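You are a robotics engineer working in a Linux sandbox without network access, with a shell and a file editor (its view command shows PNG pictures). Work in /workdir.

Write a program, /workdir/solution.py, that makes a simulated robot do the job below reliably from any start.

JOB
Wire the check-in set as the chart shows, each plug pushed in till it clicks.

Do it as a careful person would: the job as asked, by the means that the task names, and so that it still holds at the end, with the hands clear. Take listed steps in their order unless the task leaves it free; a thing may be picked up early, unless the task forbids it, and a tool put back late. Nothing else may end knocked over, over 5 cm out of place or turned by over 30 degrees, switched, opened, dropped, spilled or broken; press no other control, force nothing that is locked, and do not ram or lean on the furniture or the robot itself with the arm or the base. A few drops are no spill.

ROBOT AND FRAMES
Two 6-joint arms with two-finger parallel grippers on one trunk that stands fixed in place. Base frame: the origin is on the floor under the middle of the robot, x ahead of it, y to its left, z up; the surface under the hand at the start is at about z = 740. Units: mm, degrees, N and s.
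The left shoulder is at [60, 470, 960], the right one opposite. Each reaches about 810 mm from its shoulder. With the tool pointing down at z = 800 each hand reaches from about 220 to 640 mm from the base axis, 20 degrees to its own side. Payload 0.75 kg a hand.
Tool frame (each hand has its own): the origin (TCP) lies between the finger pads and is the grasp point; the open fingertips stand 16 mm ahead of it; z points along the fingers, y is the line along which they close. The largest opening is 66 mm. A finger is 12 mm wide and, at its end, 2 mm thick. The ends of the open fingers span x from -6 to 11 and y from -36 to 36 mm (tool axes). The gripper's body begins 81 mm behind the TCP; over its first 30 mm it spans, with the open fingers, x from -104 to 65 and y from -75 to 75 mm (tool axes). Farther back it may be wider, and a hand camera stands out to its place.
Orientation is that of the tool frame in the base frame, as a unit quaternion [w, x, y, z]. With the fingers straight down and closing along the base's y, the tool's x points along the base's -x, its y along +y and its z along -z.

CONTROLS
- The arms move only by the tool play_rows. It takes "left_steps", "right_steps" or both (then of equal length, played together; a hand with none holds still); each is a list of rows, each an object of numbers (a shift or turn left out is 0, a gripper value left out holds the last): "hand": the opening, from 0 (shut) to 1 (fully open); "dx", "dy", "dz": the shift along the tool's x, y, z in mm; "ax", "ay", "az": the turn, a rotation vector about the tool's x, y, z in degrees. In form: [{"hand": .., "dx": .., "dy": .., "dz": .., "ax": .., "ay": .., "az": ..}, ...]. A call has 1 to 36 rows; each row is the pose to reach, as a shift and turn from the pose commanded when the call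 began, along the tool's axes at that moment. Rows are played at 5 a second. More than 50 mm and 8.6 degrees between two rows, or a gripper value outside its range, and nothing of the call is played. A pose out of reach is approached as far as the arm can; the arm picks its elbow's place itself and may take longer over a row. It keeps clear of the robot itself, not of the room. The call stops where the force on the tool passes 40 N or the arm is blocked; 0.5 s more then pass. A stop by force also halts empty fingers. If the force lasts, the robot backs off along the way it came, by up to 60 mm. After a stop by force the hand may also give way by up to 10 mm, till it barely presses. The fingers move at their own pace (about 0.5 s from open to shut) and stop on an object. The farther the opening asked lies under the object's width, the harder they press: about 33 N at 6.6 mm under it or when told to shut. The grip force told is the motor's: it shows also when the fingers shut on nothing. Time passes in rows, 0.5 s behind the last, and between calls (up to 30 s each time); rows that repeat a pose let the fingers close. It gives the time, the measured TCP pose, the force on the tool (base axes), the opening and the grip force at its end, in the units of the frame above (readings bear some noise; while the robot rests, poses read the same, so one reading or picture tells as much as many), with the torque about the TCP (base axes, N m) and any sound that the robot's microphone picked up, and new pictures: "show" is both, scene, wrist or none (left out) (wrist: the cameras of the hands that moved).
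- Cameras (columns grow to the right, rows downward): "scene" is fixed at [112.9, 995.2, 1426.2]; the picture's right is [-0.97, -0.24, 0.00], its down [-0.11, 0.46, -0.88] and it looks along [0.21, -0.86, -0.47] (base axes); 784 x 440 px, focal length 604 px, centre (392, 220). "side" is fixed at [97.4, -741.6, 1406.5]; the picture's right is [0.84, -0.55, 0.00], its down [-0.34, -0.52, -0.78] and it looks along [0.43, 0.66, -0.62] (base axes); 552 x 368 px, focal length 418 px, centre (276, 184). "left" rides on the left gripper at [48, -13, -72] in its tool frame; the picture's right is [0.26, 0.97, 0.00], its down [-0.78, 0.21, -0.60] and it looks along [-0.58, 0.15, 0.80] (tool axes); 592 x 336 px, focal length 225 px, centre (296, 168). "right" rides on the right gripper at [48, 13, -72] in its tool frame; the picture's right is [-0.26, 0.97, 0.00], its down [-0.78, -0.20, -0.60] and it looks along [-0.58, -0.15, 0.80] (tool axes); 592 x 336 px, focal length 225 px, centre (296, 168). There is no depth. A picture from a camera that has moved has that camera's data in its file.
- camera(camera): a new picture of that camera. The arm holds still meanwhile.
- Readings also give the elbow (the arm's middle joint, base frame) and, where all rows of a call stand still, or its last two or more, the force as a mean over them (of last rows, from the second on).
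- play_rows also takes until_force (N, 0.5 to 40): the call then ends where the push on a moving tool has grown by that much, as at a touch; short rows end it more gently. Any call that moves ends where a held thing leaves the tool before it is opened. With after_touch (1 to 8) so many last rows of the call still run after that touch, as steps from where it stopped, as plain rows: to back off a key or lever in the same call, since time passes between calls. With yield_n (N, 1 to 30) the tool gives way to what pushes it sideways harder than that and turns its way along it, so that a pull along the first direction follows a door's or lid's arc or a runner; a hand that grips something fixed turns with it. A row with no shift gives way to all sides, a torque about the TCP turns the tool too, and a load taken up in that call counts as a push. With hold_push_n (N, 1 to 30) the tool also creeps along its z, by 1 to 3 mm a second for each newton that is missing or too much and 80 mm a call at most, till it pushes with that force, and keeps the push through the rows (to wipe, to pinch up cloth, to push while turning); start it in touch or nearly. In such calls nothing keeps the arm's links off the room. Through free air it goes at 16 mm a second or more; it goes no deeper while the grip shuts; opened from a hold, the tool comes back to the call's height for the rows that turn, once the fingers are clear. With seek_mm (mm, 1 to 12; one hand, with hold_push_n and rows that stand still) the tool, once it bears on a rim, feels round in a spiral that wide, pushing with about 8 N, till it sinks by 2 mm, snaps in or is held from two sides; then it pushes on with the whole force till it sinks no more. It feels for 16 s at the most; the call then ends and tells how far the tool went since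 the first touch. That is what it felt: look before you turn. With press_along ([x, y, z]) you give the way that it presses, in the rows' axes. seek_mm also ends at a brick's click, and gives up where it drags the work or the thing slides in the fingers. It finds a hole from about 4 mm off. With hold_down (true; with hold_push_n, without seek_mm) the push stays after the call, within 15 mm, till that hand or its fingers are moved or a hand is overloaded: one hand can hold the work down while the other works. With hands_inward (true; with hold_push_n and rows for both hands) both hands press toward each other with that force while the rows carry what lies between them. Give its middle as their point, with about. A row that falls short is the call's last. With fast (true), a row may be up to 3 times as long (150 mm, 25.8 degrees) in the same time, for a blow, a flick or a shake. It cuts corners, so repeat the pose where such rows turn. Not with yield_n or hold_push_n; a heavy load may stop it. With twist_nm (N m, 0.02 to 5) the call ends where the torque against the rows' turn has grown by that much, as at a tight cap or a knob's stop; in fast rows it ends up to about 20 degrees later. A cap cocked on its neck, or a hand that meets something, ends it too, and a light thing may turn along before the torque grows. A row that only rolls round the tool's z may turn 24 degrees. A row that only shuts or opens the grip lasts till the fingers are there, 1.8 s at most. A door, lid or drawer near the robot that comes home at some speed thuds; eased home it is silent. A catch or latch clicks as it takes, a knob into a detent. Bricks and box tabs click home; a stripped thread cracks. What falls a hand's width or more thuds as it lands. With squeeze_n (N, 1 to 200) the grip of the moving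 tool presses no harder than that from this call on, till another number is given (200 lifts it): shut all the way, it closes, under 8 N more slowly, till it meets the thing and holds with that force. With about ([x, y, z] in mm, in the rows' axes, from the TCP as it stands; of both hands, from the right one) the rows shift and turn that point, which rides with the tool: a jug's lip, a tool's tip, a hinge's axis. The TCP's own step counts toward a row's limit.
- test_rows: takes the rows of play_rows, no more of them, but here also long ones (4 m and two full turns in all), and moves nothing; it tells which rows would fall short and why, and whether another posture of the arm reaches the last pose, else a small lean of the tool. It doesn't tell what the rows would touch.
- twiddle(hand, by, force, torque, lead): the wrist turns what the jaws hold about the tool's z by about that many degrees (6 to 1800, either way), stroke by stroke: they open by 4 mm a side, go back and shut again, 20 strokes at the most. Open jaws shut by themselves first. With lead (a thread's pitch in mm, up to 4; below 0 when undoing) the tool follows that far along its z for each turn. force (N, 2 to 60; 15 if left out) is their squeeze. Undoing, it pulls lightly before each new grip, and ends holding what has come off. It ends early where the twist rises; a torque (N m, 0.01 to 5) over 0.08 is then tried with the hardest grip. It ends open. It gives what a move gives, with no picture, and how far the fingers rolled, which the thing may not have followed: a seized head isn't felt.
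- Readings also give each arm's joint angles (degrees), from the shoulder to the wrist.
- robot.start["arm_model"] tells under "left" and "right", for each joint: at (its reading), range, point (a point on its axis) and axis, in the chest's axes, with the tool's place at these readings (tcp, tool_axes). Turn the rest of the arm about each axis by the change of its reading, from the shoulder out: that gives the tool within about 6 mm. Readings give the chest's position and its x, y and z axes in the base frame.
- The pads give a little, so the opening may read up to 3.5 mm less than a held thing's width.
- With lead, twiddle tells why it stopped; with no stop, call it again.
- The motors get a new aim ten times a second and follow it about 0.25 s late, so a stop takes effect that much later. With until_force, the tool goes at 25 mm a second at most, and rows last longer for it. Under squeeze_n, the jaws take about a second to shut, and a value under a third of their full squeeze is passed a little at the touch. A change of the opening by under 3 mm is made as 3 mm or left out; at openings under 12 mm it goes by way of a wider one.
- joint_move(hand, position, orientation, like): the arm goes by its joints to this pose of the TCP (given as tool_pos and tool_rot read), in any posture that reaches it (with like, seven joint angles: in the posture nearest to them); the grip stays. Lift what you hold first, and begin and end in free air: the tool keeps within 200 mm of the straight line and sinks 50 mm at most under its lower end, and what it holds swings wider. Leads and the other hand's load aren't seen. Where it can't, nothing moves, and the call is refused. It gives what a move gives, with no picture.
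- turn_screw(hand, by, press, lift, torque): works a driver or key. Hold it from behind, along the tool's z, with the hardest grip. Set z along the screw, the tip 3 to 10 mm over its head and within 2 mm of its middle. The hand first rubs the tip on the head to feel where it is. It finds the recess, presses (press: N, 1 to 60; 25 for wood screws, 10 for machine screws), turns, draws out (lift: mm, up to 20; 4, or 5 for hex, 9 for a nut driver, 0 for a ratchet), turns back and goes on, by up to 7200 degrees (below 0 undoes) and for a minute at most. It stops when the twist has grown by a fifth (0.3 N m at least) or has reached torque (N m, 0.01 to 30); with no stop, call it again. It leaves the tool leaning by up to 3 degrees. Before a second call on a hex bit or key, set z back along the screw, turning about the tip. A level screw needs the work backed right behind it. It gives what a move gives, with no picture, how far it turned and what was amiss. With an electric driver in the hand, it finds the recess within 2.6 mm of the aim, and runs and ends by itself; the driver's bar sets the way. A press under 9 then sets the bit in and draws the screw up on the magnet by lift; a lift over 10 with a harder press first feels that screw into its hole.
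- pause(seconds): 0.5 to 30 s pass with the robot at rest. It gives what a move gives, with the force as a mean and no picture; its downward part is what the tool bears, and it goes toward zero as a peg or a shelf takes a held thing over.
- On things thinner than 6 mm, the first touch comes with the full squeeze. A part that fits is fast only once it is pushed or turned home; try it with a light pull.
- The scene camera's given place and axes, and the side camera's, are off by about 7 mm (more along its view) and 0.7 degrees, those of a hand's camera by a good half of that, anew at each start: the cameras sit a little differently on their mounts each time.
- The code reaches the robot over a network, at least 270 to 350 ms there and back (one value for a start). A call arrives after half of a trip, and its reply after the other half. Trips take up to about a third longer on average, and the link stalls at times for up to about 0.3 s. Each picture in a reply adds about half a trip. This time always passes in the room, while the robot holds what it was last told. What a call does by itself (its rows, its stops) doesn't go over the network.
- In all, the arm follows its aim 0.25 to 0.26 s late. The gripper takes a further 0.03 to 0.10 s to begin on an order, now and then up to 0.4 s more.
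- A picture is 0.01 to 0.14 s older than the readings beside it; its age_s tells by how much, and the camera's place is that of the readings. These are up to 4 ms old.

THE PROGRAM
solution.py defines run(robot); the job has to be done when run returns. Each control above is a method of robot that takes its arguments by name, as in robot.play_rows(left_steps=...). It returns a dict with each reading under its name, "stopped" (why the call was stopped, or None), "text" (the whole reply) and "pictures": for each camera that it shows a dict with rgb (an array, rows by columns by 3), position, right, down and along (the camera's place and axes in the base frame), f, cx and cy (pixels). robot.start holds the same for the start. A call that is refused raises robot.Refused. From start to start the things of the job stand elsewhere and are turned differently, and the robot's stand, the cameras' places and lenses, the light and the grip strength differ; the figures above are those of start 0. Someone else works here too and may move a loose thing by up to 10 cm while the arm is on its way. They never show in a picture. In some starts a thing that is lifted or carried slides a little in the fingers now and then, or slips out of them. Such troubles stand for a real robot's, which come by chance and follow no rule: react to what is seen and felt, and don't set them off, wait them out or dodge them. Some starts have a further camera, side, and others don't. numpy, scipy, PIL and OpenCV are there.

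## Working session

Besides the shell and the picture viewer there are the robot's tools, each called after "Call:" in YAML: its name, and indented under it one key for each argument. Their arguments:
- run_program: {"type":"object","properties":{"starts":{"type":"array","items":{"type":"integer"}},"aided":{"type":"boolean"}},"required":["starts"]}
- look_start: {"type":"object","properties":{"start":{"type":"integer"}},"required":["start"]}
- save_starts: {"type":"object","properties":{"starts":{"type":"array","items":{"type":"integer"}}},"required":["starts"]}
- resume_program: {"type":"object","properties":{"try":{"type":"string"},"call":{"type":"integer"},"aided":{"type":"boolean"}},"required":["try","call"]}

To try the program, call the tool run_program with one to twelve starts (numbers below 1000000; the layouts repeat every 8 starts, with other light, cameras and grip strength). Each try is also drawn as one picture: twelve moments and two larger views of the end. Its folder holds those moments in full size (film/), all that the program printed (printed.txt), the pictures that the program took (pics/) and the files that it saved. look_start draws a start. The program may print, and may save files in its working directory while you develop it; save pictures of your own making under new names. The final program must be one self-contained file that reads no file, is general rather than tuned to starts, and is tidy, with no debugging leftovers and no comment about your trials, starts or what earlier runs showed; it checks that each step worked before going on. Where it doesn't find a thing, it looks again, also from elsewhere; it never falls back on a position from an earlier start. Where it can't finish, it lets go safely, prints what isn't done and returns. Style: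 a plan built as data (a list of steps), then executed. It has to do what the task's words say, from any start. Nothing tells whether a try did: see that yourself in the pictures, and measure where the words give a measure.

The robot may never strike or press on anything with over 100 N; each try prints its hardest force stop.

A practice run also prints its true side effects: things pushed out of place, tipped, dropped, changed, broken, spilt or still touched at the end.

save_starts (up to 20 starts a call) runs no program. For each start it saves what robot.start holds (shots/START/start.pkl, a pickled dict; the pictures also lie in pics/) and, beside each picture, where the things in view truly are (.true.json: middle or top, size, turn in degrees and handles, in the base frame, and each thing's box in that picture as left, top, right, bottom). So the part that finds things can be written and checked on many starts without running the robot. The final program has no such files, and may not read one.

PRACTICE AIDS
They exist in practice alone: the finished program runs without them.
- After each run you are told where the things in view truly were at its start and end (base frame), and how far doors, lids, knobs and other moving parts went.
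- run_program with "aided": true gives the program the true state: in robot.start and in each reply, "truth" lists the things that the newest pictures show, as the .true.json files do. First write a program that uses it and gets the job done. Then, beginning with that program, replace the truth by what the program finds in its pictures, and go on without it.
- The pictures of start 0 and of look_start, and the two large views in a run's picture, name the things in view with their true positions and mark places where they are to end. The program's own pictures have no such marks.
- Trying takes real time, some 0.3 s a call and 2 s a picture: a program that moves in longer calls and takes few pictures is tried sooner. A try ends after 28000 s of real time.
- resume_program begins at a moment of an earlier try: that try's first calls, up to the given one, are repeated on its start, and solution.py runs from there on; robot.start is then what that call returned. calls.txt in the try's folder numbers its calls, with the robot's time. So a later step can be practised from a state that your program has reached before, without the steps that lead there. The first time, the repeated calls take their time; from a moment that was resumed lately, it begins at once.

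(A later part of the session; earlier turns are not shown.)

View /workdir/v/a.png

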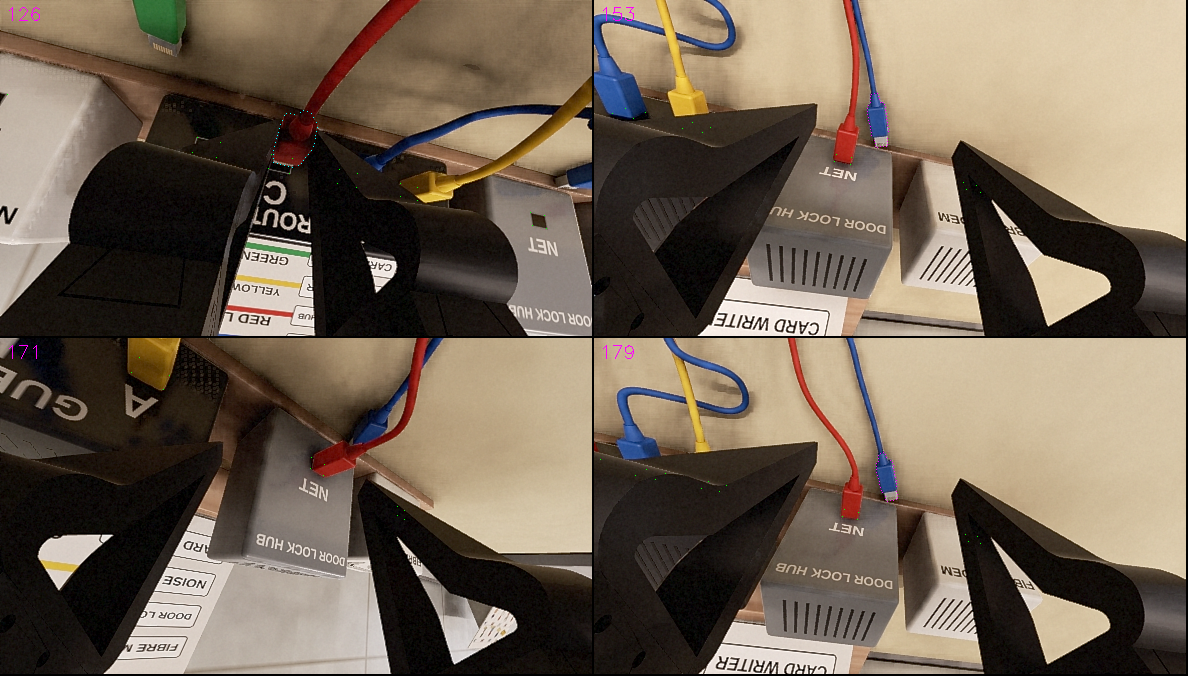

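Call:
run_program:
  starts: [1028,1036,1044,1011,1019,1027,1021,1029,1009,1008]
  aided: true

```text
start 1028: the program ran to its end; ended at 727 s after 251 calls; force stops 0; side effects: none; picture: runs/026_start1028/film.png
truly, at the start (base frame, mm): blue lead middle [330.0, 158.0, 735.0]; blue plug middle [478.0, 177.0, 737.0], turned -98.0 degrees; blue plug middle [411.0, 48.0, 738.0], turned -118.0 degrees; red lead middle [281.0, 249.0, 734.0]; red plug middle [348.0, 347.0, 737.0], turned -51.0 degrees; red plug middle [369.0, 340.0, 737.0], turned -27.0 degrees; yellow lead middle [293.0, -164.0, 733.0]; yellow plug middle [410.0, -101.0, 737.0], turned -82.0 degrees; yellow plug middle [423.0, -191.0, 737.0], turned -82.0 degrees; green lead middle [349.0, 58.0, 733.0]; green plug middle [459.0, 141.0, 737.0], turned -73.0 degrees; green plug middle [478.0, 44.0, 737.0], turned -74.0 degrees
truly, at the end (base frame, mm): blue lead middle [412.0, 220.0, 750.0]; blue plug middle [503.0, 362.0, 772.0], turned -83.0 degrees; blue plug middle [531.0, 96.0, 772.0], turned -85.0 degrees; red lead middle [408.0, 139.0, 752.0]; red plug middle [515.0, 248.0, 772.0], turned -84.0 degrees; red plug middle [534.0, 53.0, 772.0], turned -85.0 degrees; yellow lead middle [430.0, 2.0, 753.0]; yellow plug middle [526.0, 140.0, 772.0], turned -83.0 degrees; yellow plug middle [551.0, -100.0, 773.0], turned -84.0 degrees; green lead middle [438.0, -114.0, 751.0]; green plug middle [540.0, 8.0, 772.0], turned -83.0 degrees; green plug middle [562.0, -214.0, 772.0], turned -85.0 degrees
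96 TROUBLE the arm can't go that way
All eight plugs have clicked in as the chart shows.

start 1036: the program ran to its end; ended at 763 s after 261 calls; force stops 0; side effects: none; picture: runs/026_start1036/film.png
truly, at the start (base frame, mm): blue lead middle [330.0, 158.0, 750.0]; blue plug middle [478.0, 177.0, 752.0], turned -98.0 degrees; blue plug middle [411.0, 48.0, 752.0], turned -118.0 degrees; red lead middle [281.0, 249.0, 749.0]; red plug middle [348.0, 347.0, 752.0], turned -51.0 degrees; red plug middle [369.0, 340.0, 752.0], turned -27.0 degrees; yellow lead middle [293.0, -164.0, 748.0]; yellow plug middle [410.0, -101.0, 752.0], turned -82.0 degrees; yellow plug middle [423.0, -191.0, 752.0], turned -82.0 degrees; green lead middle [349.0, 58.0, 748.0]; green plug middle [459.0, 141.0, 752.0], turned -73.0 degrees; green plug middle [478.0, 44.0, 752.0], turned -74.0 degrees
truly, at the end (base frame, mm): blue lead middle [412.0, 219.0, 764.0]; blue plug middle [503.0, 362.0, 786.0], turned -82.0 degrees; blue plug middle [530.0, 96.0, 786.0], turned -86.0 degrees; red lead middle [409.0, 139.0, 765.0]; red plug middle [515.0, 248.0, 787.0], turned -84.0 degrees; red plug middle [535.0, 53.0, 786.0], turned -85.0 degrees; yellow lead middle [431.0, 2.0, 767.0]; yellow plug middle [526.0, 140.0, 787.0], turned -83.0 degrees; yellow plug middle [551.0, -100.0, 786.0], turned -84.0 degrees; green lead middle [439.0, -116.0, 765.0]; green plug middle [539.0, 9.0, 787.0], turned -85.0 degrees; green plug middle [562.0, -214.0, 787.0], turned -85.0 degrees
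All eight plugs have clicked in as the chart shows.

start 1044: the program ran to its end; ended at 1289 s after 429 calls; force stops 5, the hardest at 51 N; side effects: none; picture: runs/026_start1044/film.png
truly, at the start (base frame, mm): blue lead middle [330.0, 158.0, 755.0]; blue plug middle [478.0, 177.0, 757.0], turned -98.0 degrees; blue plug middle [411.0, 48.0, 757.0], turned -118.0 degrees; red lead middle [281.0, 249.0, 754.0]; red plug middle [348.0, 347.0, 757.0], turned -51.0 degrees; red plug middle [369.0, 340.0, 757.0], turned -27.0 degrees; yellow lead middle [293.0, -164.0, 753.0]; yellow plug middle [410.0, -101.0, 757.0], turned -82.0 degrees; yellow plug middle [423.0, -191.0, 757.0], turned -82.0 degrees; green lead middle [349.0, 58.0, 753.0]; green plug middle [459.0, 141.0, 757.0], turned -73.0 degrees; green plug middle [478.0, 44.0, 757.0], turned -74.0 degrees
truly, at the end (base frame, mm): blue lead middle [448.0, 181.0, 790.0]; blue plug middle [503.0, 362.0, 792.0], turned -81.0 degrees; blue plug middle [529.0, 96.0, 791.0], turned -84.0 degrees; red lead middle [409.0, 143.0, 767.0]; red plug middle [514.0, 247.0, 792.0], turned -82.0 degrees; red plug middle [534.0, 53.0, 791.0], turned -87.0 degrees; yellow lead middle [428.0, 7.0, 770.0]; yellow plug middle [525.0, 139.0, 791.0], turned -81.0 degrees; yellow plug middle [551.0, -99.0, 792.0], turned -85.0 degrees; green lead middle [445.0, -51.0, 768.0]; green plug middle [490.0, 118.0, 761.0], turned -44.0 degrees; green plug middle [562.0, -213.0, 792.0], turned -87.0 degrees
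183 STOP stopped in row 9 (left hand): the force on the tool passed its limit at 40 N (the readings
183 TROUBLE the arm was stopped on its way
188 STOP stopped in row 4 (left hand): the force on the tool passed its limit at 44 N (the readings
188 TROUBLE the arm was stopped on its way
190 STOP stopped in row 4 (left hand): the force on the tool passed its limit at 44 N (the readings
190 TROUBLE the arm was stopped on its way
Not done: the green plug for D (the plug was not lifted).

start 1011: the program ran to its end; ended at 721 s after 237 calls; force stops 0; side effects: none; picture: runs/026_start1011/film.png
truly, at the start (base frame, mm): blue lead middle [328.0, 77.0, 738.0]; blue plug middle [456.0, 110.0, 742.0], turned -95.0 degrees; blue plug middle [448.0, 20.0, 742.0], turned -95.0 degrees; red lead middle [268.0, 194.0, 737.0]; red plug middle [386.0, 255.0, 742.0], turned -83.0 degrees; red plug middle [398.0, 166.0, 742.0], turned -83.0 degrees; yellow lead middle [280.0, -153.0, 740.0]; yellow plug middle [410.0, -228.0, 742.0], turned -132.0 degrees; yellow plug middle [300.0, -276.0, 742.0], turned -145.0 degrees; green lead middle [281.0, -133.0, 739.0]; green plug middle [390.0, -66.0, 742.0], turned -81.0 degrees; green plug middle [417.0, -152.0, 742.0], turned -84.0 degrees; wiring chart middle [803.0, -90.0, 927.0], turned -97.0 degrees
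truly, at the end (base frame, mm): blue lead middle [439.0, 113.0, 755.0]; blue plug middle [560.0, 233.0, 777.0], turned -97.0 degrees; blue plug middle [526.0, -32.0, 776.0], turned -98.0 degrees; red lead middle [417.0, 36.0, 756.0]; red plug middle [545.0, 119.0, 777.0], turned -97.0 degrees; red plug middle [520.0, -76.0, 777.0], turned -97.0 degrees; yellow lead middle [407.0, -94.0, 758.0]; yellow plug middle [531.0, 11.0, 777.0], turned -96.0 degrees; yellow plug middle [501.0, -228.0, 777.0], turned -97.0 degrees; green lead middle [450.0, -216.0, 768.0]; green plug middle [515.0, -120.0, 777.0], turned 82.0 degrees; green plug middle [487.0, -342.0, 777.0], turned 82.0 degrees
All eight plugs have clicked in as the chart shows.

start 1019: the program ran to its end; ended at 656 s after 221 calls; force stops 0; side effects: none; picture: runs/026_start1019/film.png
truly, at the start (base frame, mm): blue lead middle [328.0, 77.0, 741.0]; blue plug middle [456.0, 110.0, 745.0], turned -95.0 degrees; blue plug middle [448.0, 20.0, 745.0], turned -95.0 degrees; red lead middle [268.0, 194.0, 741.0]; red plug middle [386.0, 255.0, 745.0], turned -83.0 degrees; red plug middle [398.0, 166.0, 745.0], turned -83.0 degrees; yellow lead middle [280.0, -153.0, 744.0]; yellow plug middle [410.0, -228.0, 745.0], turned -132.0 degrees; yellow plug middle [300.0, -276.0, 745.0], turned -145.0 degrees; green lead middle [281.0, -133.0, 742.0]; green plug middle [390.0, -66.0, 745.0], turned -81.0 degrees; green plug middle [417.0, -152.0, 746.0], turned -84.0 degrees
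truly, at the end (base frame, mm): blue lead middle [438.0, 113.0, 758.0]; blue plug middle [560.0, 233.0, 780.0], turned -97.0 degrees; blue plug middle [526.0, -32.0, 780.0], turned -98.0 degrees; red lead middle [417.0, 37.0, 759.0]; red plug middle [545.0, 119.0, 780.0], turned -97.0 degrees; red plug middle [520.0, -75.0, 780.0], turned -100.0 degrees; yellow lead middle [406.0, -96.0, 761.0]; yellow plug middle [532.0, 11.0, 780.0], turned -97.0 degrees; yellow plug middle [500.0, -228.0, 781.0], turned -97.0 degrees; green lead middle [447.0, -216.0, 775.0]; green plug middle [515.0, -120.0, 780.0], turned 82.0 degrees; green plug middle [487.0, -342.0, 780.0], turned 82.0 degrees
All eight plugs have clicked in as the chart shows.

start 1027: the program ran to its end; ended at 823 s after 287 calls; force stops 0; side effects: none; picture: runs/026_start1027/film.png
truly, at the start (base frame, mm): blue lead middle [328.0, 77.0, 740.0]; blue plug middle [456.0, 110.0, 744.0], turned -95.0 degrees; blue plug middle [448.0, 20.0, 744.0], turned -95.0 degrees; red lead middle [268.0, 194.0, 740.0]; red plug middle [386.0, 255.0, 744.0], turned -83.0 degrees; red plug middle [398.0, 166.0, 744.0], turned -83.0 degrees; yellow lead middle [280.0, -153.0, 743.0]; yellow plug middle [410.0, -228.0, 744.0], turned -132.0 degrees; yellow plug middle [300.0, -276.0, 744.0], turned -145.0 degrees; green lead middle [281.0, -133.0, 741.0]; green plug middle [390.0, -66.0, 744.0], turned -81.0 degrees; green plug middle [417.0, -152.0, 745.0], turned -84.0 degrees
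truly, at the end (base frame, mm): blue lead middle [438.0, 114.0, 757.0]; blue plug middle [560.0, 234.0, 779.0], turned -97.0 degrees; blue plug middle [526.0, -32.0, 779.0], turned -98.0 degrees; red lead middle [417.0, 37.0, 758.0]; red plug middle [545.0, 119.0, 779.0], turned -97.0 degrees; red plug middle [520.0, -76.0, 779.0], turned -98.0 degrees; yellow lead middle [408.0, -89.0, 759.0]; yellow plug middle [531.0, 11.0, 779.0], turned -96.0 degrees; yellow plug middle [501.0, -228.0, 779.0], turned -97.0 degrees; green lead middle [448.0, -219.0, 764.0]; green plug middle [515.0, -120.0, 779.0], turned 84.0 degrees; green plug middle [487.0, -342.0, 779.0], turned 82.0 degrees
60 STOP stopped in row 9 (right hand): the held thing left the tool; the commanded pose is now the
60 TROUBLE the arm was stopped on its way
All eight plugs have clicked in as the chart shows.

start 1021: the program ran to its end; ended at 797 s after 279 calls; force stops 0; side effects: none; picture: runs/026_start1021/film.png
truly, at the start (base frame, mm): blue lead middle [325.0, -22.0, 747.0]; blue plug middle [428.0, 61.0, 750.0], turned -71.0 degrees; blue plug middle [458.0, -24.0, 750.0], turned -72.0 degrees; red lead middle [308.0, 285.0, 746.0]; red plug middle [433.0, 329.0, 750.0], turned -90.0 degrees; red plug middle [432.0, 239.0, 750.0], turned -90.0 degrees; yellow lead middle [311.0, -257.0, 746.0]; yellow plug middle [392.0, -152.0, 750.0], turned -57.0 degrees; yellow plug middle [441.0, -227.0, 750.0], turned -57.0 degrees; green lead middle [352.0, 53.0, 746.0]; green plug middle [474.0, 105.0, 750.0], turned -87.0 degrees; green plug middle [479.0, 15.0, 750.0], turned -87.0 degrees; wiring chart middle [795.0, 95.0, 936.0], turned -84.0 degrees
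truly, at the end (base frame, mm): blue lead middle [395.0, 196.0, 768.0]; blue plug middle [483.0, 352.0, 785.0], turned -82.0 degrees; blue plug middle [512.0, 87.0, 785.0], turned -84.0 degrees; red lead middle [393.0, 149.0, 764.0]; red plug middle [496.0, 239.0, 785.0], turned -84.0 degrees; red plug middle [517.0, 44.0, 785.0], turned -86.0 degrees; yellow lead middle [411.0, -3.0, 765.0]; yellow plug middle [507.0, 130.0, 785.0], turned -83.0 degrees; yellow plug middle [533.0, -109.0, 785.0], turned -85.0 degrees; green lead middle [430.0, -100.0, 760.0]; green plug middle [520.0, -1.0, 785.0], turned -83.0 degrees; green plug middle [546.0, -223.0, 785.0], turned -85.0 degrees
234 TROUBLE the plug can't be taken as it lies
237 TROUBLE the plug can't be taken as it lies
All eight plugs have clicked in as the chart shows.

start 1029: the program ran to its end; ended at 738 s after 258 calls; force stops 0; side effects: none; picture: runs/026_start1029/film.png
truly, at the start (base frame, mm): blue lead middle [325.0, -22.0, 752.0]; blue plug middle [428.0, 61.0, 755.0], turned -71.0 degrees; blue plug middle [458.0, -24.0, 755.0], turned -72.0 degrees; red lead middle [308.0, 285.0, 751.0]; red plug middle [433.0, 329.0, 755.0], turned -90.0 degrees; red plug middle [432.0, 239.0, 755.0], turned -90.0 degrees; yellow lead middle [312.0, -257.0, 751.0]; yellow plug middle [392.0, -151.0, 755.0], turned -57.0 degrees; yellow plug middle [441.0, -227.0, 755.0], turned -57.0 degrees; green lead middle [352.0, 53.0, 751.0]; green plug middle [474.0, 105.0, 755.0], turned -87.0 degrees; green plug middle [479.0, 16.0, 755.0], turned -87.0 degrees
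truly, at the end (base frame, mm): blue lead middle [395.0, 197.0, 772.0]; blue plug middle [483.0, 353.0, 790.0], turned -83.0 degrees; blue plug middle [512.0, 87.0, 790.0], turned -83.0 degrees; red lead middle [394.0, 147.0, 768.0]; red plug middle [496.0, 239.0, 789.0], turned -84.0 degrees; red plug middle [517.0, 43.0, 790.0], turned -85.0 degrees; yellow lead middle [409.0, -2.0, 770.0]; yellow plug middle [506.0, 129.0, 790.0], turned -81.0 degrees; yellow plug middle [533.0, -109.0, 790.0], turned -84.0 degrees; green lead middle [434.0, -95.0, 765.0]; green plug middle [522.0, -1.0, 790.0], turned -84.0 degrees; green plug middle [546.0, -223.0, 790.0], turned -85.0 degrees
All eight plugs have clicked in as the chart shows.

start 1009: the program ran to its end; ended at 600 s after 207 calls; force stops 0; side effects: none; picture: runs/026_start1009/film.png
truly, at the start (base frame, mm): blue lead middle [286.0, 25.0, 749.0]; blue plug middle [404.0, 85.0, 753.0], turned -83.0 degrees; blue plug middle [415.0, -5.0, 753.0], turned -83.0 degrees; red lead middle [357.0, 224.0, 749.0]; red plug middle [470.0, 293.0, 753.0], turned -79.0 degrees; red plug middle [488.0, 204.0, 753.0], turned -79.0 degrees; yellow lead middle [310.0, -289.0, 749.0]; yellow plug middle [420.0, -214.0, 753.0], turned -76.0 degrees; yellow plug middle [442.0, -302.0, 753.0], turned -76.0 degrees; green lead middle [339.0, -98.0, 749.0]; green plug middle [471.0, -86.0, 753.0], turned -105.0 degrees; green plug middle [448.0, -173.0, 753.0], turned -105.0 degrees
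truly, at the end (base frame, mm): blue lead middle [414.0, 156.0, 769.0]; blue plug middle [525.0, 287.0, 788.0], turned -92.0 degrees; blue plug middle [516.0, 19.0, 788.0], turned -92.0 degrees; red lead middle [401.0, 78.0, 765.0]; red plug middle [521.0, 172.0, 788.0], turned -91.0 degrees; red plug middle [514.0, -24.0, 788.0], turned -93.0 degrees; yellow lead middle [402.0, -52.0, 770.0]; yellow plug middle [517.0, 63.0, 788.0], turned -92.0 degrees; yellow plug middle [508.0, -177.0, 789.0], turned -93.0 degrees; green lead middle [395.0, -176.0, 767.0]; green plug middle [512.0, -69.0, 789.0], turned -92.0 degrees; green plug middle [504.0, -292.0, 788.0], turned -93.0 degrees
All eight plugs have clicked in as the chart shows.

start 1008: the program ran to its end; ended at 729 s after 268 calls; force stops 0; side effects: none; picture: runs/026_start1008/film.png
truly, at the start (base frame, mm): blue lead middle [345.0, 101.0, 744.0]; blue plug middle [476.0, 86.0, 748.0], turned -116.0 degrees; blue plug middle [437.0, 5.0, 748.0], turned -116.0 degrees; red lead middle [356.0, 282.0, 744.0]; red plug middle [478.0, 232.0, 748.0], turned -132.0 degrees; red plug middle [418.0, 165.0, 748.0], turned -132.0 degrees; yellow lead middle [310.0, -294.0, 746.0]; yellow plug middle [432.0, -347.0, 748.0], turned -135.0 degrees; yellow plug middle [368.0, -411.0, 748.0], turned -132.0 degrees; green lead middle [310.0, -273.0, 746.0]; green plug middle [400.0, -176.0, 748.0], turned -64.0 degrees; green plug middle [441.0, -257.0, 749.0], turned -63.0 degrees
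truly, at the end (base frame, mm): blue lead middle [437.0, 66.0, 762.0]; blue plug middle [566.0, 177.0, 783.0], turned -100.0 degrees; blue plug middle [516.0, -85.0, 783.0], turned -104.0 degrees; red lead middle [412.0, -11.0, 762.0]; red plug middle [545.0, 65.0, 783.0], turned -101.0 degrees; red plug middle [509.0, -129.0, 783.0], turned -102.0 degrees; yellow lead middle [394.0, -140.0, 763.0]; yellow plug middle [525.0, -43.0, 783.0], turned -100.0 degrees; yellow plug middle [480.0, -279.0, 783.0], turned -101.0 degrees; green lead middle [368.0, -262.0, 763.0]; green plug middle [500.0, -173.0, 783.0], turned -100.0 degrees; green plug middle [459.0, -392.0, 784.0], turned -102.0 degrees
All eight plugs have clicked in as the chart shows.
```

```bash
cd /workdir && ls && cat sm.sh lg.sh build.sh && sh sm.sh '026_start1044' && wc -l src/*
```

```text
__pycache__
an1.py
an2.py
an3.py
an4.py
an5.py
an6.py
an7.py
an8.py
an9.py
ba.py
build.sh
dev.py
e1.py
e2.py
e3.py
e4.py
e5.py
e6.py
ed.py
ex.py
fitfing.py
fitfont.py
fitplug.py
held.py
ins.py
kin.py
lg.sh
lib0.py
lib1.py
loc.pkl
loc2.pkl
mont.py
off.py
ortho.py
pics
plot.py
pu.py
q1.py
q2.py
q3.py
q4.py
q5.py
q6.py
runs
see.py
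see2.py
shots
sm.sh
solution.py
src
src_v1
src_v2
src_v3
src_v4
st.py
start0
t1.py
t10.py
t11.py
t12.py
t13.py
t14.py
t15.py
t16.py
t17.py
t2.py
t3.py
t4.py
t5.py
t6.py
t7.py
t8.py
t9.py
v
views1.pkl
views3.pkl
x_dev.py
x_e1.py
x_e2.py
x_e3.py
x_e4.py
x_lib.py
# summary of runs matching glob
for r in /workdir/runs/$1; do echo "== $(basename $r)"; grep -h 'order\|direct\|shift\|TROUBLE\|NOTE\|left the tool\|Error' $r/log.txt | grep -v 'order 0 ' | sed "s/np.float64//g; s/FIBRE //g; s/DOOR LOCK //g; s/NOISE //g; s/CARD //g; s/\.[0-9]* / /g; s/\.[0-9]*\]/]/g; s/[',]//g; s/  */ /g; s/\[ /[/g; s/ -3[45] *\]/]/; s/direct 0 0 0/d/; s/stopped in row.*hand)://" | cut -c1-75; done
# usage: lg.sh run from to [pattern to drop]
awk -v a=${2:-0} -v b=${3:-9999} '$1>=a && $1<=b || $1!~/^[0-9]/' /workdir/runs/$1/log.txt | grep -v "${4:- held\| sight\| land\| room\| way 0.00}" | sed 's/(the readings.*)//; s/the force on the tool passed its limit//; s/  */ /g; s/np.float64//g' | cut -c1-170
cd /workdir
if [ "$1" = final ]; then cat src/*.py | grep -v '# DEV$' > solution.py; else cat src/*.py x_dev.py $1 > solution.py; fi
python3 -m py_compile solution.py
== 026_start1044
27 order 6 [MODEM B~ WRITER D B C HUB A METER] 285
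28 MODEM blue[-57 108][-12 1 11] d left 22
46 B blue[-134 -5][-59 -1 10] shift 3 0 0 left 15
62 WRITER green[-71 -24][11 0 1] d right 37
82 D green[-87 14][63 -1 -1] d right 37
101 B blue[-129 158][-26 1 1] d left 18
118 C red[-131 237][49 0 -1] d left 27
120 NOTE out [-35 -20 0] [50 -35 0]
139 HUB red[-156 284][77 -1 -3] d left 27
157 A yellow[-153 -162][2 0 -1] shift 3 0 0 right 15
172 A yellow[-136 -51][20 0 -1] d left 27
174 NOTE out [-35 15 0] [60 -10 0]
183 TROUBLE the arm was stopped on its way
188 TROUBLE the arm was stopped on its way
190 TROUBLE the arm was stopped on its way
192 TROUBLE the arm was stopped on its way
194 TROUBLE the arm was stopped on its way
200 A yellow[-83 6][8 1 1] d left 27
210 TROUBLE the plug sits badly in the fingers
218 A yellow[-87 9][13 1 -1] direct 2 0 0 left 27
220 NOTE out [5 15 0] [20 15 0]
240 METER yellow[-144 -235][-74 0 2] d right 27
266 TROUBLE not seated D
294 order 0 [D] 1
306 TROUBLE the plug lies out of reach
316 order 10 [D] 1
319 D green[-46 -12][-13 0 -5] shift 5 -32 0 left 25
325 TROUBLE the plug is not where it was
329 D green[-47 -13 -32][-13 3 -5] shift 5 -44 0 left 15
340 TROUBLE the plug was not lifted
345 D green[-52 21][14 2 -3] shift 5 -56 0 left 15
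351 TROUBLE the plug is not where it was
355 D green[-63 44][35 -2 -1] shift 4 0 -25 left 35
370 D green[-101 3][17 -1 2] d right 37
379 TROUBLE the plug is not where it was
384 D green[-100 15][27 -2 2] direct 2 0 0 right 37
387 NOTE out [15 5 0] [15 5 0]
393 TROUBLE the fingers cant get down to the plug
398 D green[-102 13][24 -1 0] shift 4 -56 0 left 15
405 TROUBLE the plug is not where it was
409 D green[-89 36][38 -1 -4] shift 5 -44 0 left 15
420 TROUBLE the plug was not lifted
  211 src/a_geom.py
  234 src/b_set.py
   47 src/c_fing.py
  371 src/d_plug.py
  229 src/e_arm.py
  471 src/f_hand.py
  328 src/g_plan.py
 1891 total
```

```bash
cd /workdir && sh lg.sh 026_start1044 170 275 | head -120; cat runs/026_start1044/printed.txt | tail -20; ls runs/026_start1044
```

```text
172 A yellow[-136.9 -51.8 -34.6][20 0 -1] direct 0.06 0 0 left 27
174 way 0.82 [-35. 15. 0.] 960
174 way 0.32 [ 60. -10. 0.] 960
174 NOTE out [-35. 15. 0.] [ 60. -10. 0.]
181 opening 13.90
183 STOP stopped in row 9 (left hand): at 40 N (the readings
183 TROUBLE the arm was stopped on its way
187 seat A []
188 STOP stopped in row 4 (left hand): at 44 N (the readings
188 TROUBLE the arm was stopped on its way
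189 seat A []
190 STOP stopped in row 4 (left hand): at 44 N (the readings
190 TROUBLE the arm was stopped on its way
191 seat A []
192 STOP stopped in row 4 (left hand): at 51 N (the readings
192 TROUBLE the arm was stopped on its way
193 seat A []
194 HEARD pop
194 STOP stopped in row 4 (left hand): at 40 N (the readings
194 TROUBLE the arm was stopped on its way
195 seat A []
200 A yellow[-83.1 6.6 -34.6][8 1 1] direct 0.00 0 0 left 27
202 way 0.79 [20. 35. 0.] 1653
210 opening 13.90
210 TROUBLE the plug sits badly in the fingers
213 seat A []
218 A yellow[-87.1 9.7 -34.5][13 1 -1] direct 2.80 0 0 left 27
220 way 0.28 [ 5. 15. 0.] 2305
220 way 0.36 [20. 15. 0.] 2305
220 NOTE out [ 5. 15. 0.] [20. 15. 0.]
227 opening 13.90
232 lined [-3.1 -0.4 1. ]
234 push 6 [5. 0. 0.] [-11.9, 4.2, 3.4] None
235 push 12 [9.8 0.1 0.2] [-13.8, 2.0, 0.9] snap
240 NOISE METER yellow[-144.2 -235.8 -34.6][-74 0 2] direct 0.00 0 0 right 27
245 opening 13.90
250 lined [-4.4 0.6 -0. ]
252 push 6 [5.9 0.4 0.1] [-6.7, -0.6, 2.4] None
253 push 12 [ 7.4 0.3 -0.1] [-19.5, -6.6, 4.6] None
254 push 18 [12.2 0.3 0.2] [-19.8, -1.5, 3.7] snap
259 seat FIBRE MODEM [ 1. 11.5 0.9 12.1]
259 seat DOOR LOCK HUB []
260 seat DOOR LOCK HUB [ 1. 10.2 0.9 10.7]
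260 seat A []
261 seat A [ 1. 10.3 0.9 11.2]
261 seat B [ 0.9 11.3 0.9 12.4]
261 seat C [ 1. 11.2 0.9 12.3]
261 seat D []
263 seat D []
264 seat D []
266 seat D []
266 TROUBLE not seated D
266 seat NOISE METER [ 1. 11.8 0.9 12.4]
266 seat CARD WRITER []
268 seat CARD WRITER []
269 seat CARD WRITER [ 1. 11.3 0.9 11.7]
cpu 92
183 STOP stopped in row 9 (left hand): the force on the tool passed its limit at 40 N (the readings
183 TROUBLE the arm was stopped on its way
188 STOP stopped in row 4 (left hand): the force on the tool passed its limit at 44 N (the readings
188 TROUBLE the arm was stopped on its way
190 STOP stopped in row 4 (left hand): the force on the tool passed its limit at 44 N (the readings
190 TROUBLE the arm was stopped on its way
Not done: the green plug for D (the plug was not lifted).
calls.txt
film
film.png
log.pkl
log.txt
pics
printed.txt
solution.py
```

```bash
cd /workdir && cat src/g_plan.py
```

```text
# ---------------------------------------------------------------------------
# The job
# ---------------------------------------------------------------------------

@dataclass
class Record:
    """What has gone wrong so far with the plug for one socket."""

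    setback: Exception = None
    fumbled: list = field(default_factory=list)  # where along the lead grips have failed since the last good one
    way: int = 1  # the way it was last rolled


class Job:
    """Carries out a plan: a list of steps, each a method with its arguments. A step may give further steps."""

    def __init__(self, robot):
        self.setbacks = (Trouble, robot.Refused)
        self.bench = Bench()
        self.hands = [Hand(robot, side, self.bench) for side in ("left", "right")]
        self.wanted = {}  # socket: colour
        self.records = {socket: Record() for socket in SOCKETS}

    def use(self, hand):
        for other in self.hands:
            if other is not hand:
                other.park()
        return hand

    # Finding plugs

    def view_of(self, point, height):
        """A view down on a point by the hand that gets there best, or None."""
        options = [(*hand.viewpoint(point, height), hand) for hand in self.hands]
        _, best = cheapest([(cost + distance(T, hand.tool) / 1000, (hand, T)) for cost, T, hand in options if cost < np.inf])
        return best and self.use(best[0]).look_from(best[1])

    def look_at(self, point, height):
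        view = self.view_of(point, height)
        return self.bench.note(view) if view else []

    def loose(self, colour):
        return [plug for plug in self.bench.loose if plug.colour == colour]

    def partner(self, socket):
        return next(other for other, colour in self.wanted.items() if colour == self.wanted[socket] and other != socket)

    def side_of(self, socket):
        """1 if a socket is the left one of its lead's two, else -1."""
        return np.sign(socket_pose(socket)[1, 3] - socket_pose(self.partner(socket))[1, 3])

    def plug_for(self, socket):
        """Of a lead's loose plugs, the one that gets to a socket without crossing the other."""
        return max(self.loose(self.wanted[socket]), default=None,
                   key=lambda plug: self.side_of(socket) * apply(plug.pose, [-40, 0, 0])[1])

    def find_plug(self, socket):
        """The loose plug that is meant for a socket, as just seen from above."""
        colour = self.wanted[socket]
        count = 1 if self.partner(socket) in self.bench.seated else 2
        places = list(block([-70, -190], range(-420, 421, 120), [LYING]))
        for _ in range(len(places)):
            plug = self.plug_for(socket)
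            if len(self.loose(colour)) == count or plug and len(places) < 12:
                for aside in (0, 45, -45):
                    seen = self.look_at(plug.pose[:3, 3] + [0, aside, 0], 110)
                    if self.plug_for(socket) in seen:
                        return self.plug_for(socket)
                    if self.plug_for(socket) is not plug:
                        break
                else:
                    self.bench.loose.remove(plug)
            else:
                cable = np.r_[TOP[self.bench.cables[colour]], [socket_pose(socket)[:3, 3]]]
                places.sort(key=lambda place: np.exp(-np.linalg.norm(cable - place, axis=1) / 80).sum())
                self.look_at(places.pop(), 190)
        raise Impasse(f"no loose {colour} plug is in sight")

    def stacking(self, one, other):
        """Look at where two leads cross; gives the pairs of colours (upper, lower) seen there."""
        pairs = (one.colour, other.colour), (other.colour, one.colour)
        votes = np.zeros(2)
        for index, _ in crossings(one.path(), other.path()) if one.moves() or other.moves() else []:
            with contextlib.suppress(*self.setbacks):
                view = self.view_of(np.r_[one.path()[index], LYING], 130)
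                if view:
                    masks = colour_masks(view)
                    votes += [overpass(masks[upper], masks[lower]) for upper, lower in pairs]
                log('cross', pairs[0], one.path()[index], votes, bool(view))  # DEV
        return [pair for pair, vote in zip(pairs, votes) if vote > 2 + 0.2 * votes.max()]

    # Choosing hand, grip and resting place

    def direct_grips(self, socket):
        """The grips in which a plug can go into a socket, each with its cost; the best costs nothing."""
        grips = [Grip(hand, tilt) for hand in self.hands for tilt in (18, 22, 27, 32, 37)]
        costs = [grip.strain(plugged(socket), ([-39, 0, 0], [-2, 0, 0])) + abs(grip.tilt - 28) / 25 for grip in grips]
        if min(costs) == np.inf:
            raise Impasse("the socket is out of reach")
        return [(cost - min(costs), grip) for cost, grip in zip(costs, grips)]

    def shifting_grips(self, plug):
        """The grips in which a plug can be laid elsewhere: by its body, or else by its cable where that lies free."""
        obstacles, grips = apply(inv(level(plug.pose)), self.bench.obstacles(plug)), []
        for ahead in (0, -32, -44, -56):
            cost = ahead and 0.6 - ahead / 100 + min(within(obstacles, [ahead, 0, 0], [14, 18, 30]).sum() / 100, 1)
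            grips += [(3.5 + cost + abs(tilt - 20) / 60 + 0.4 * (turn != 0) + abs(np.sin(turn * DEG)),
                       Grip(hand, tilt, ahead, turn))
                      for hand in self.hands for tilt in range(-25, 36, 10) for turn in (0, 25, -25, 180, 155, -155)]
        return grips

    @staticmethod
    def doubtful_strain(grip, plug):
        """The strain of a grip if the plug turns out to lie a little nearer to the boxes."""
        return grip.strain(pose([3, 0, 0]) @ plug.pose)

    def resting_place(self, grip, socket, plug, near=None):
        """A free place where a plug can be laid from this grip, best one from which it can go straight in."""
        colour, partner = self.wanted[socket], self.partner(socket)
        others = [other for other in self.bench.loose if other is not plug]
        ends = [plugged(partner)] if partner in self.bench.seated else [
            other.pose for other in others if other.colour == colour]
        taken = np.any([cable for name, cable in self.bench.cables.items() if name != colour], axis=0)
        for other in others:
            taken |= np.linalg.norm(TOP - other.pose[:3, 3], axis=2) < 30
        room = 2 * cv2.distanceTransform((~taken).astype(np.uint8), cv2.DIST_L2, 5)
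        side, options = self.side_of(socket), []
        for point in block(range(-190, -50, 15), range(-400, 401, 20), [LYING]):
            if any(distance(pose(point), other.pose) < 36 for other in others):
                continue
            for yaw in side * np.array([-10, 10, 30, 50]):
                place = pose(point, yaw)
                along = apply(place, block([-20, 0, 20], [0], [0]))
                cost = max(0, 1 - sample(room, (along - TOP[0, 0])[:, 1::-1] / 2).min() / 28) ** 2 * 3
                cost += (distance(place, plug.pose) + distance(place, plugged(socket, -80))) / 600
                cost += 2 * (distance(place, plug.pose) < 20) + (0 if near is None else distance(place, near) / 30)
                for end in ends:
                    apart = side * (point[1] - end[1, 3])
                    cost += abs(side * yaw - min(apart / 4, 50)) / 50 + max(0, 70 - apart) / 20
                    cost += max(0, distance(place, end) - SLACK_SPAN) / 10
                options.append((cost, place))
        grips = self.direct_grips(socket)

        def handling(place):
            """Once it is let go, the cable may pull the plug back and turn it."""
            if grip.strain(place) == np.inf:
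                return np.inf
            lies = (place, place @ pose([-15, 0, 0], 25 * side), pose(place[:3, 3], angles(plug.pose)[0] + 20 * side))
            return grip.strain(place) + np.mean([min(cheapest(grips, lambda onward: onward.strain(lie))[0], 6)
                                                 for lie in lies])

        _, place = cheapest(options, handling)
        if place is None:
            raise Trouble("there is no place to lay the plug")
        log(' rest', _, place[:3, 3], angles(place)[0])  # DEV
        return place

    def finish_plug(self, socket):
        """Press home a plug that was left sitting in its socket, if there is one."""
        view = self.view_of(plugged(socket)[:3, 3], 90)
        depth = view and depth_in(view, socket, self.wanted[socket])
        if depth:
            _, grip = cheapest(self.direct_grips(socket))
            self.use(grip.hand).take_in_socket(Plug(self.wanted[socket], plugged(socket, depth)), grip)
            if not grip.hand.insert(socket, entered=True):
                raise Trouble("the plug won't go home")

    def move_plug(self, socket, plug, aside=None):
        """Lay a plug aside, if a place is given. Else put it into its socket, or lay it where that can be done."""
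        record, direct = self.records[socket], self.direct_grips(socket) if aside is None else []
        _, grip = cheapest(direct + self.shifting_grips(plug),
                           lambda grip: self.doubtful_strain(grip, plug) + 2.8 * record.fumbled.count(grip.ahead))
        if grip is None:
            raise Impasse("the plug lies out of reach")
        place = None if any(grip is other for _, other in direct) else self.resting_place(grip, socket, plug, aside)
        log(socket, plug, 'direct' if place is None else 'shift', _, grip.ahead, grip.turn, grip.hand.arm.side, grip.tilt)  # DEV
        hand = self.use(grip.hand)
        record.fumbled.append(grip.ahead)
        hand.pick(plug, grip, (plugged(socket) if place is None else place)[:3, 3])
        record.fumbled.clear()
        if place is not None:
            hand.put_down(place)
        elif not hand.insert(socket):
            on_its_side = hand.arm.opening < hand.ON_ITS_SIDE
            grip = Grip(hand, angles(pose(pitch=180) @ hand.held.pose)[1])
            hand.put_down(self.resting_place(grip, socket, Plug(plug.colour, plugged(socket, -80))))
            if on_its_side:
                record.way *= -1
                self.roll_plug(socket, record.way)

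    def roll_plug(self, socket, way):
        """Roll a plug onto its next face: take the cable right behind it, twist that and let go over the table."""
        def strain(option):
            grip, place = option
            return self.doubtful_strain(grip, plug) + grip.hand.strain(place @ inv(lying) @ grip.tool(lying, [0, 0, -4]))

        plug = self.find_plug(socket)
        lying = level(plug.pose)
        _, best = cheapest([(z / 20 + np.hypot(x, y) / 60, (Grip(hand, tilt, -22), pose([x, y, z]) @ lying @ pose(roll=64 * way)))
                            for x, y, z in block([0, -30, -60], range(-60, 61, 30), [30, 40, 50])
                            for hand in self.hands for tilt in range(-20, 31, 10)], strain)
        if best is None:
            raise Trouble("the plug can't be rolled where it lies")
        grip, place = best
        log('NOTE roll', way, plug, grip.hand.arm.side, grip.tilt, place[:3, 3])  # DEV
        self.use(grip.hand).pick(plug, grip, place[:3, 3])
        grip.hand.travel(raised(place, 3) @ inv(lying) @ grip.tool(lying))
        grip.hand.let_go(place)

    def free_hands(self):
        """Lay down what a hand still holds, and lift both hands off the table."""
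        for hand in self.hands:
            with contextlib.suppress(*self.setbacks):
                if hand.held and hand.arm.opening > 2 and hand.tool[2, 3] > LYING + 20:
                    back = pose([min(0, -85 - hand.tool[0, 3]), 0, 0]) @ hand.tool
                    hand.slide((back, 8), (raised(back, LYING + 4 - apply(back, PAD)[2]), 8), touching=True)
            with contextlib.suppress(*self.setbacks):
                if hand.held or hand.tool[2, 3] < 20:
                    hand.let_go()

    # Steps

    def go_home(self, hand):
        hand.arm.follow(swing(hand.arm.q, hand.arm.home))

    def read_the_chart(self):
        for (x, y, z, tilt), hand in itertools.product(
                ((-140, 0, 145, 20), (-170, 20, 170, 20), (-170, -20, 170, 25), (-200, 0, 190, 25)), self.hands[::-1]):
            T = pose([x, y, z], -10 * hand.arm.sign, 180 - tilt)
            rows = hand.strain(T) < 1 and read_chart(self.use(hand).look_from(T))
            if rows:
                log(rows)  # DEV
                self.wanted = {socket: colour for device, colour, port in rows for socket in (device, port)}
                return
        raise Trouble("the chart can't be read")

    def survey(self):
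        for y in range(-350, 351, 140):
            with contextlib.suppress(*self.setbacks):
                self.look_at([-110, y, LYING], 200)
        log(*self.bench.loose)  # DEV

    def missing(self):
        return [socket for socket in self.wanted if socket not in self.bench.seated]

    def plan_round(self):
        """The steps that connect what is still missing and then check all of it."""
        ends = {socket: plugged(socket) for socket in self.wanted}
        for socket in self.missing():
            with contextlib.suppress(*self.setbacks):
                known = len(self.loose(self.wanted[socket])) + (self.partner(socket) in self.bench.seated) == 2
                ends[socket] = (self.plug_for(socket) if known else self.find_plug(socket)).pose
        leads = [Lead(colour, {socket: ends[socket] for socket in ends if self.wanted[socket] == colour},
                      frozenset(socket for socket in self.bench.seated if self.wanted[socket] == colour))
                 for colour in COLOURS]
        stacked = [pair for one, other in itertools.combinations(leads, 2) for pair in self.stacking(one, other)]
        steps = [(self.connect, socket) if place is None else (self.lay_aside, socket, place)
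                 for socket, place in best_moves(leads, stacked)]
        return steps and steps + [(self.inspect,)]

    def lay_aside(self, socket, place):
        """Get a plug out of the other leads' way; the job goes on even where that can't be done."""
        for _ in range(4):
            try:
                plug = self.find_plug(socket)
                if distance(plug.pose, place) < 70:
                    return
                self.move_plug(socket, plug, place)
            except self.setbacks:
                log('TROUBLE', sys.exc_info()[1])  # DEV
                self.free_hands()

    def connect(self, socket):
        record = self.records[socket]
        for _ in range(8):
            try:
                if record.setback:
                    self.finish_plug(socket)
                record.setback = None
                if socket not in self.bench.seated:
                    self.move_plug(socket, self.find_plug(socket))
            except self.setbacks as setback:
                log('TROUBLE', setback)  # DEV
                record.setback = setback
                self.free_hands()
            if socket in self.bench.seated or isinstance(record.setback, Impasse):
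                return

    def inspect(self):
        """Look at every plug that has clicked; one that is not home in any of several views counts as missing."""
        view = None
        for socket in [socket for socket in SOCKETS if socket in self.bench.seated]:
            for aside in (None, -60, 0, 40):
                with contextlib.suppress(*self.setbacks):
                    view = view if aside is None else self.view_of(apply(plugged(socket), [0, aside, 0]), 90)
                if view and depth_in(view, socket, self.wanted[socket]) > SEAT_DEPTH - 2:
                    break
            else:
                log('TROUBLE not seated', socket)  # DEV
                self.records[socket].setback = Trouble("it is not seen in its socket")
                del self.bench.seated[socket]

    def run(self):
        left, right = self.hands
        plan = [(self.go_home, right), (self.go_home, left),
                (left.measure_mount,), (left.find_set,), (self.go_home, left),
                (right.measure_mount,), (right.find_set,),
                (self.read_the_chart,), (self.survey,),
                (self.plan_round,), (self.plan_round,), (self.plan_round,)]
        try:
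            while plan:
                step, *arguments = plan.pop(0)
                plan[:0] = step(*arguments) or []
        except self.setbacks as setback:
            print(f"Not done: the wiring had to stop, as {setback}.")
        self.free_hands()
        for hand in self.hands:
            with contextlib.suppress(*self.setbacks):
                hand.park()
        for socket in self.missing():
            reason = self.records[socket].setback or "it has not clicked in"
            print(f"Not done: the {self.wanted[socket]} plug for {socket} ({reason}).")
        if self.wanted and not self.missing():
            print("All eight plugs have clicked in as the chart shows.")


def run(robot):
    Job(robot).run()
```

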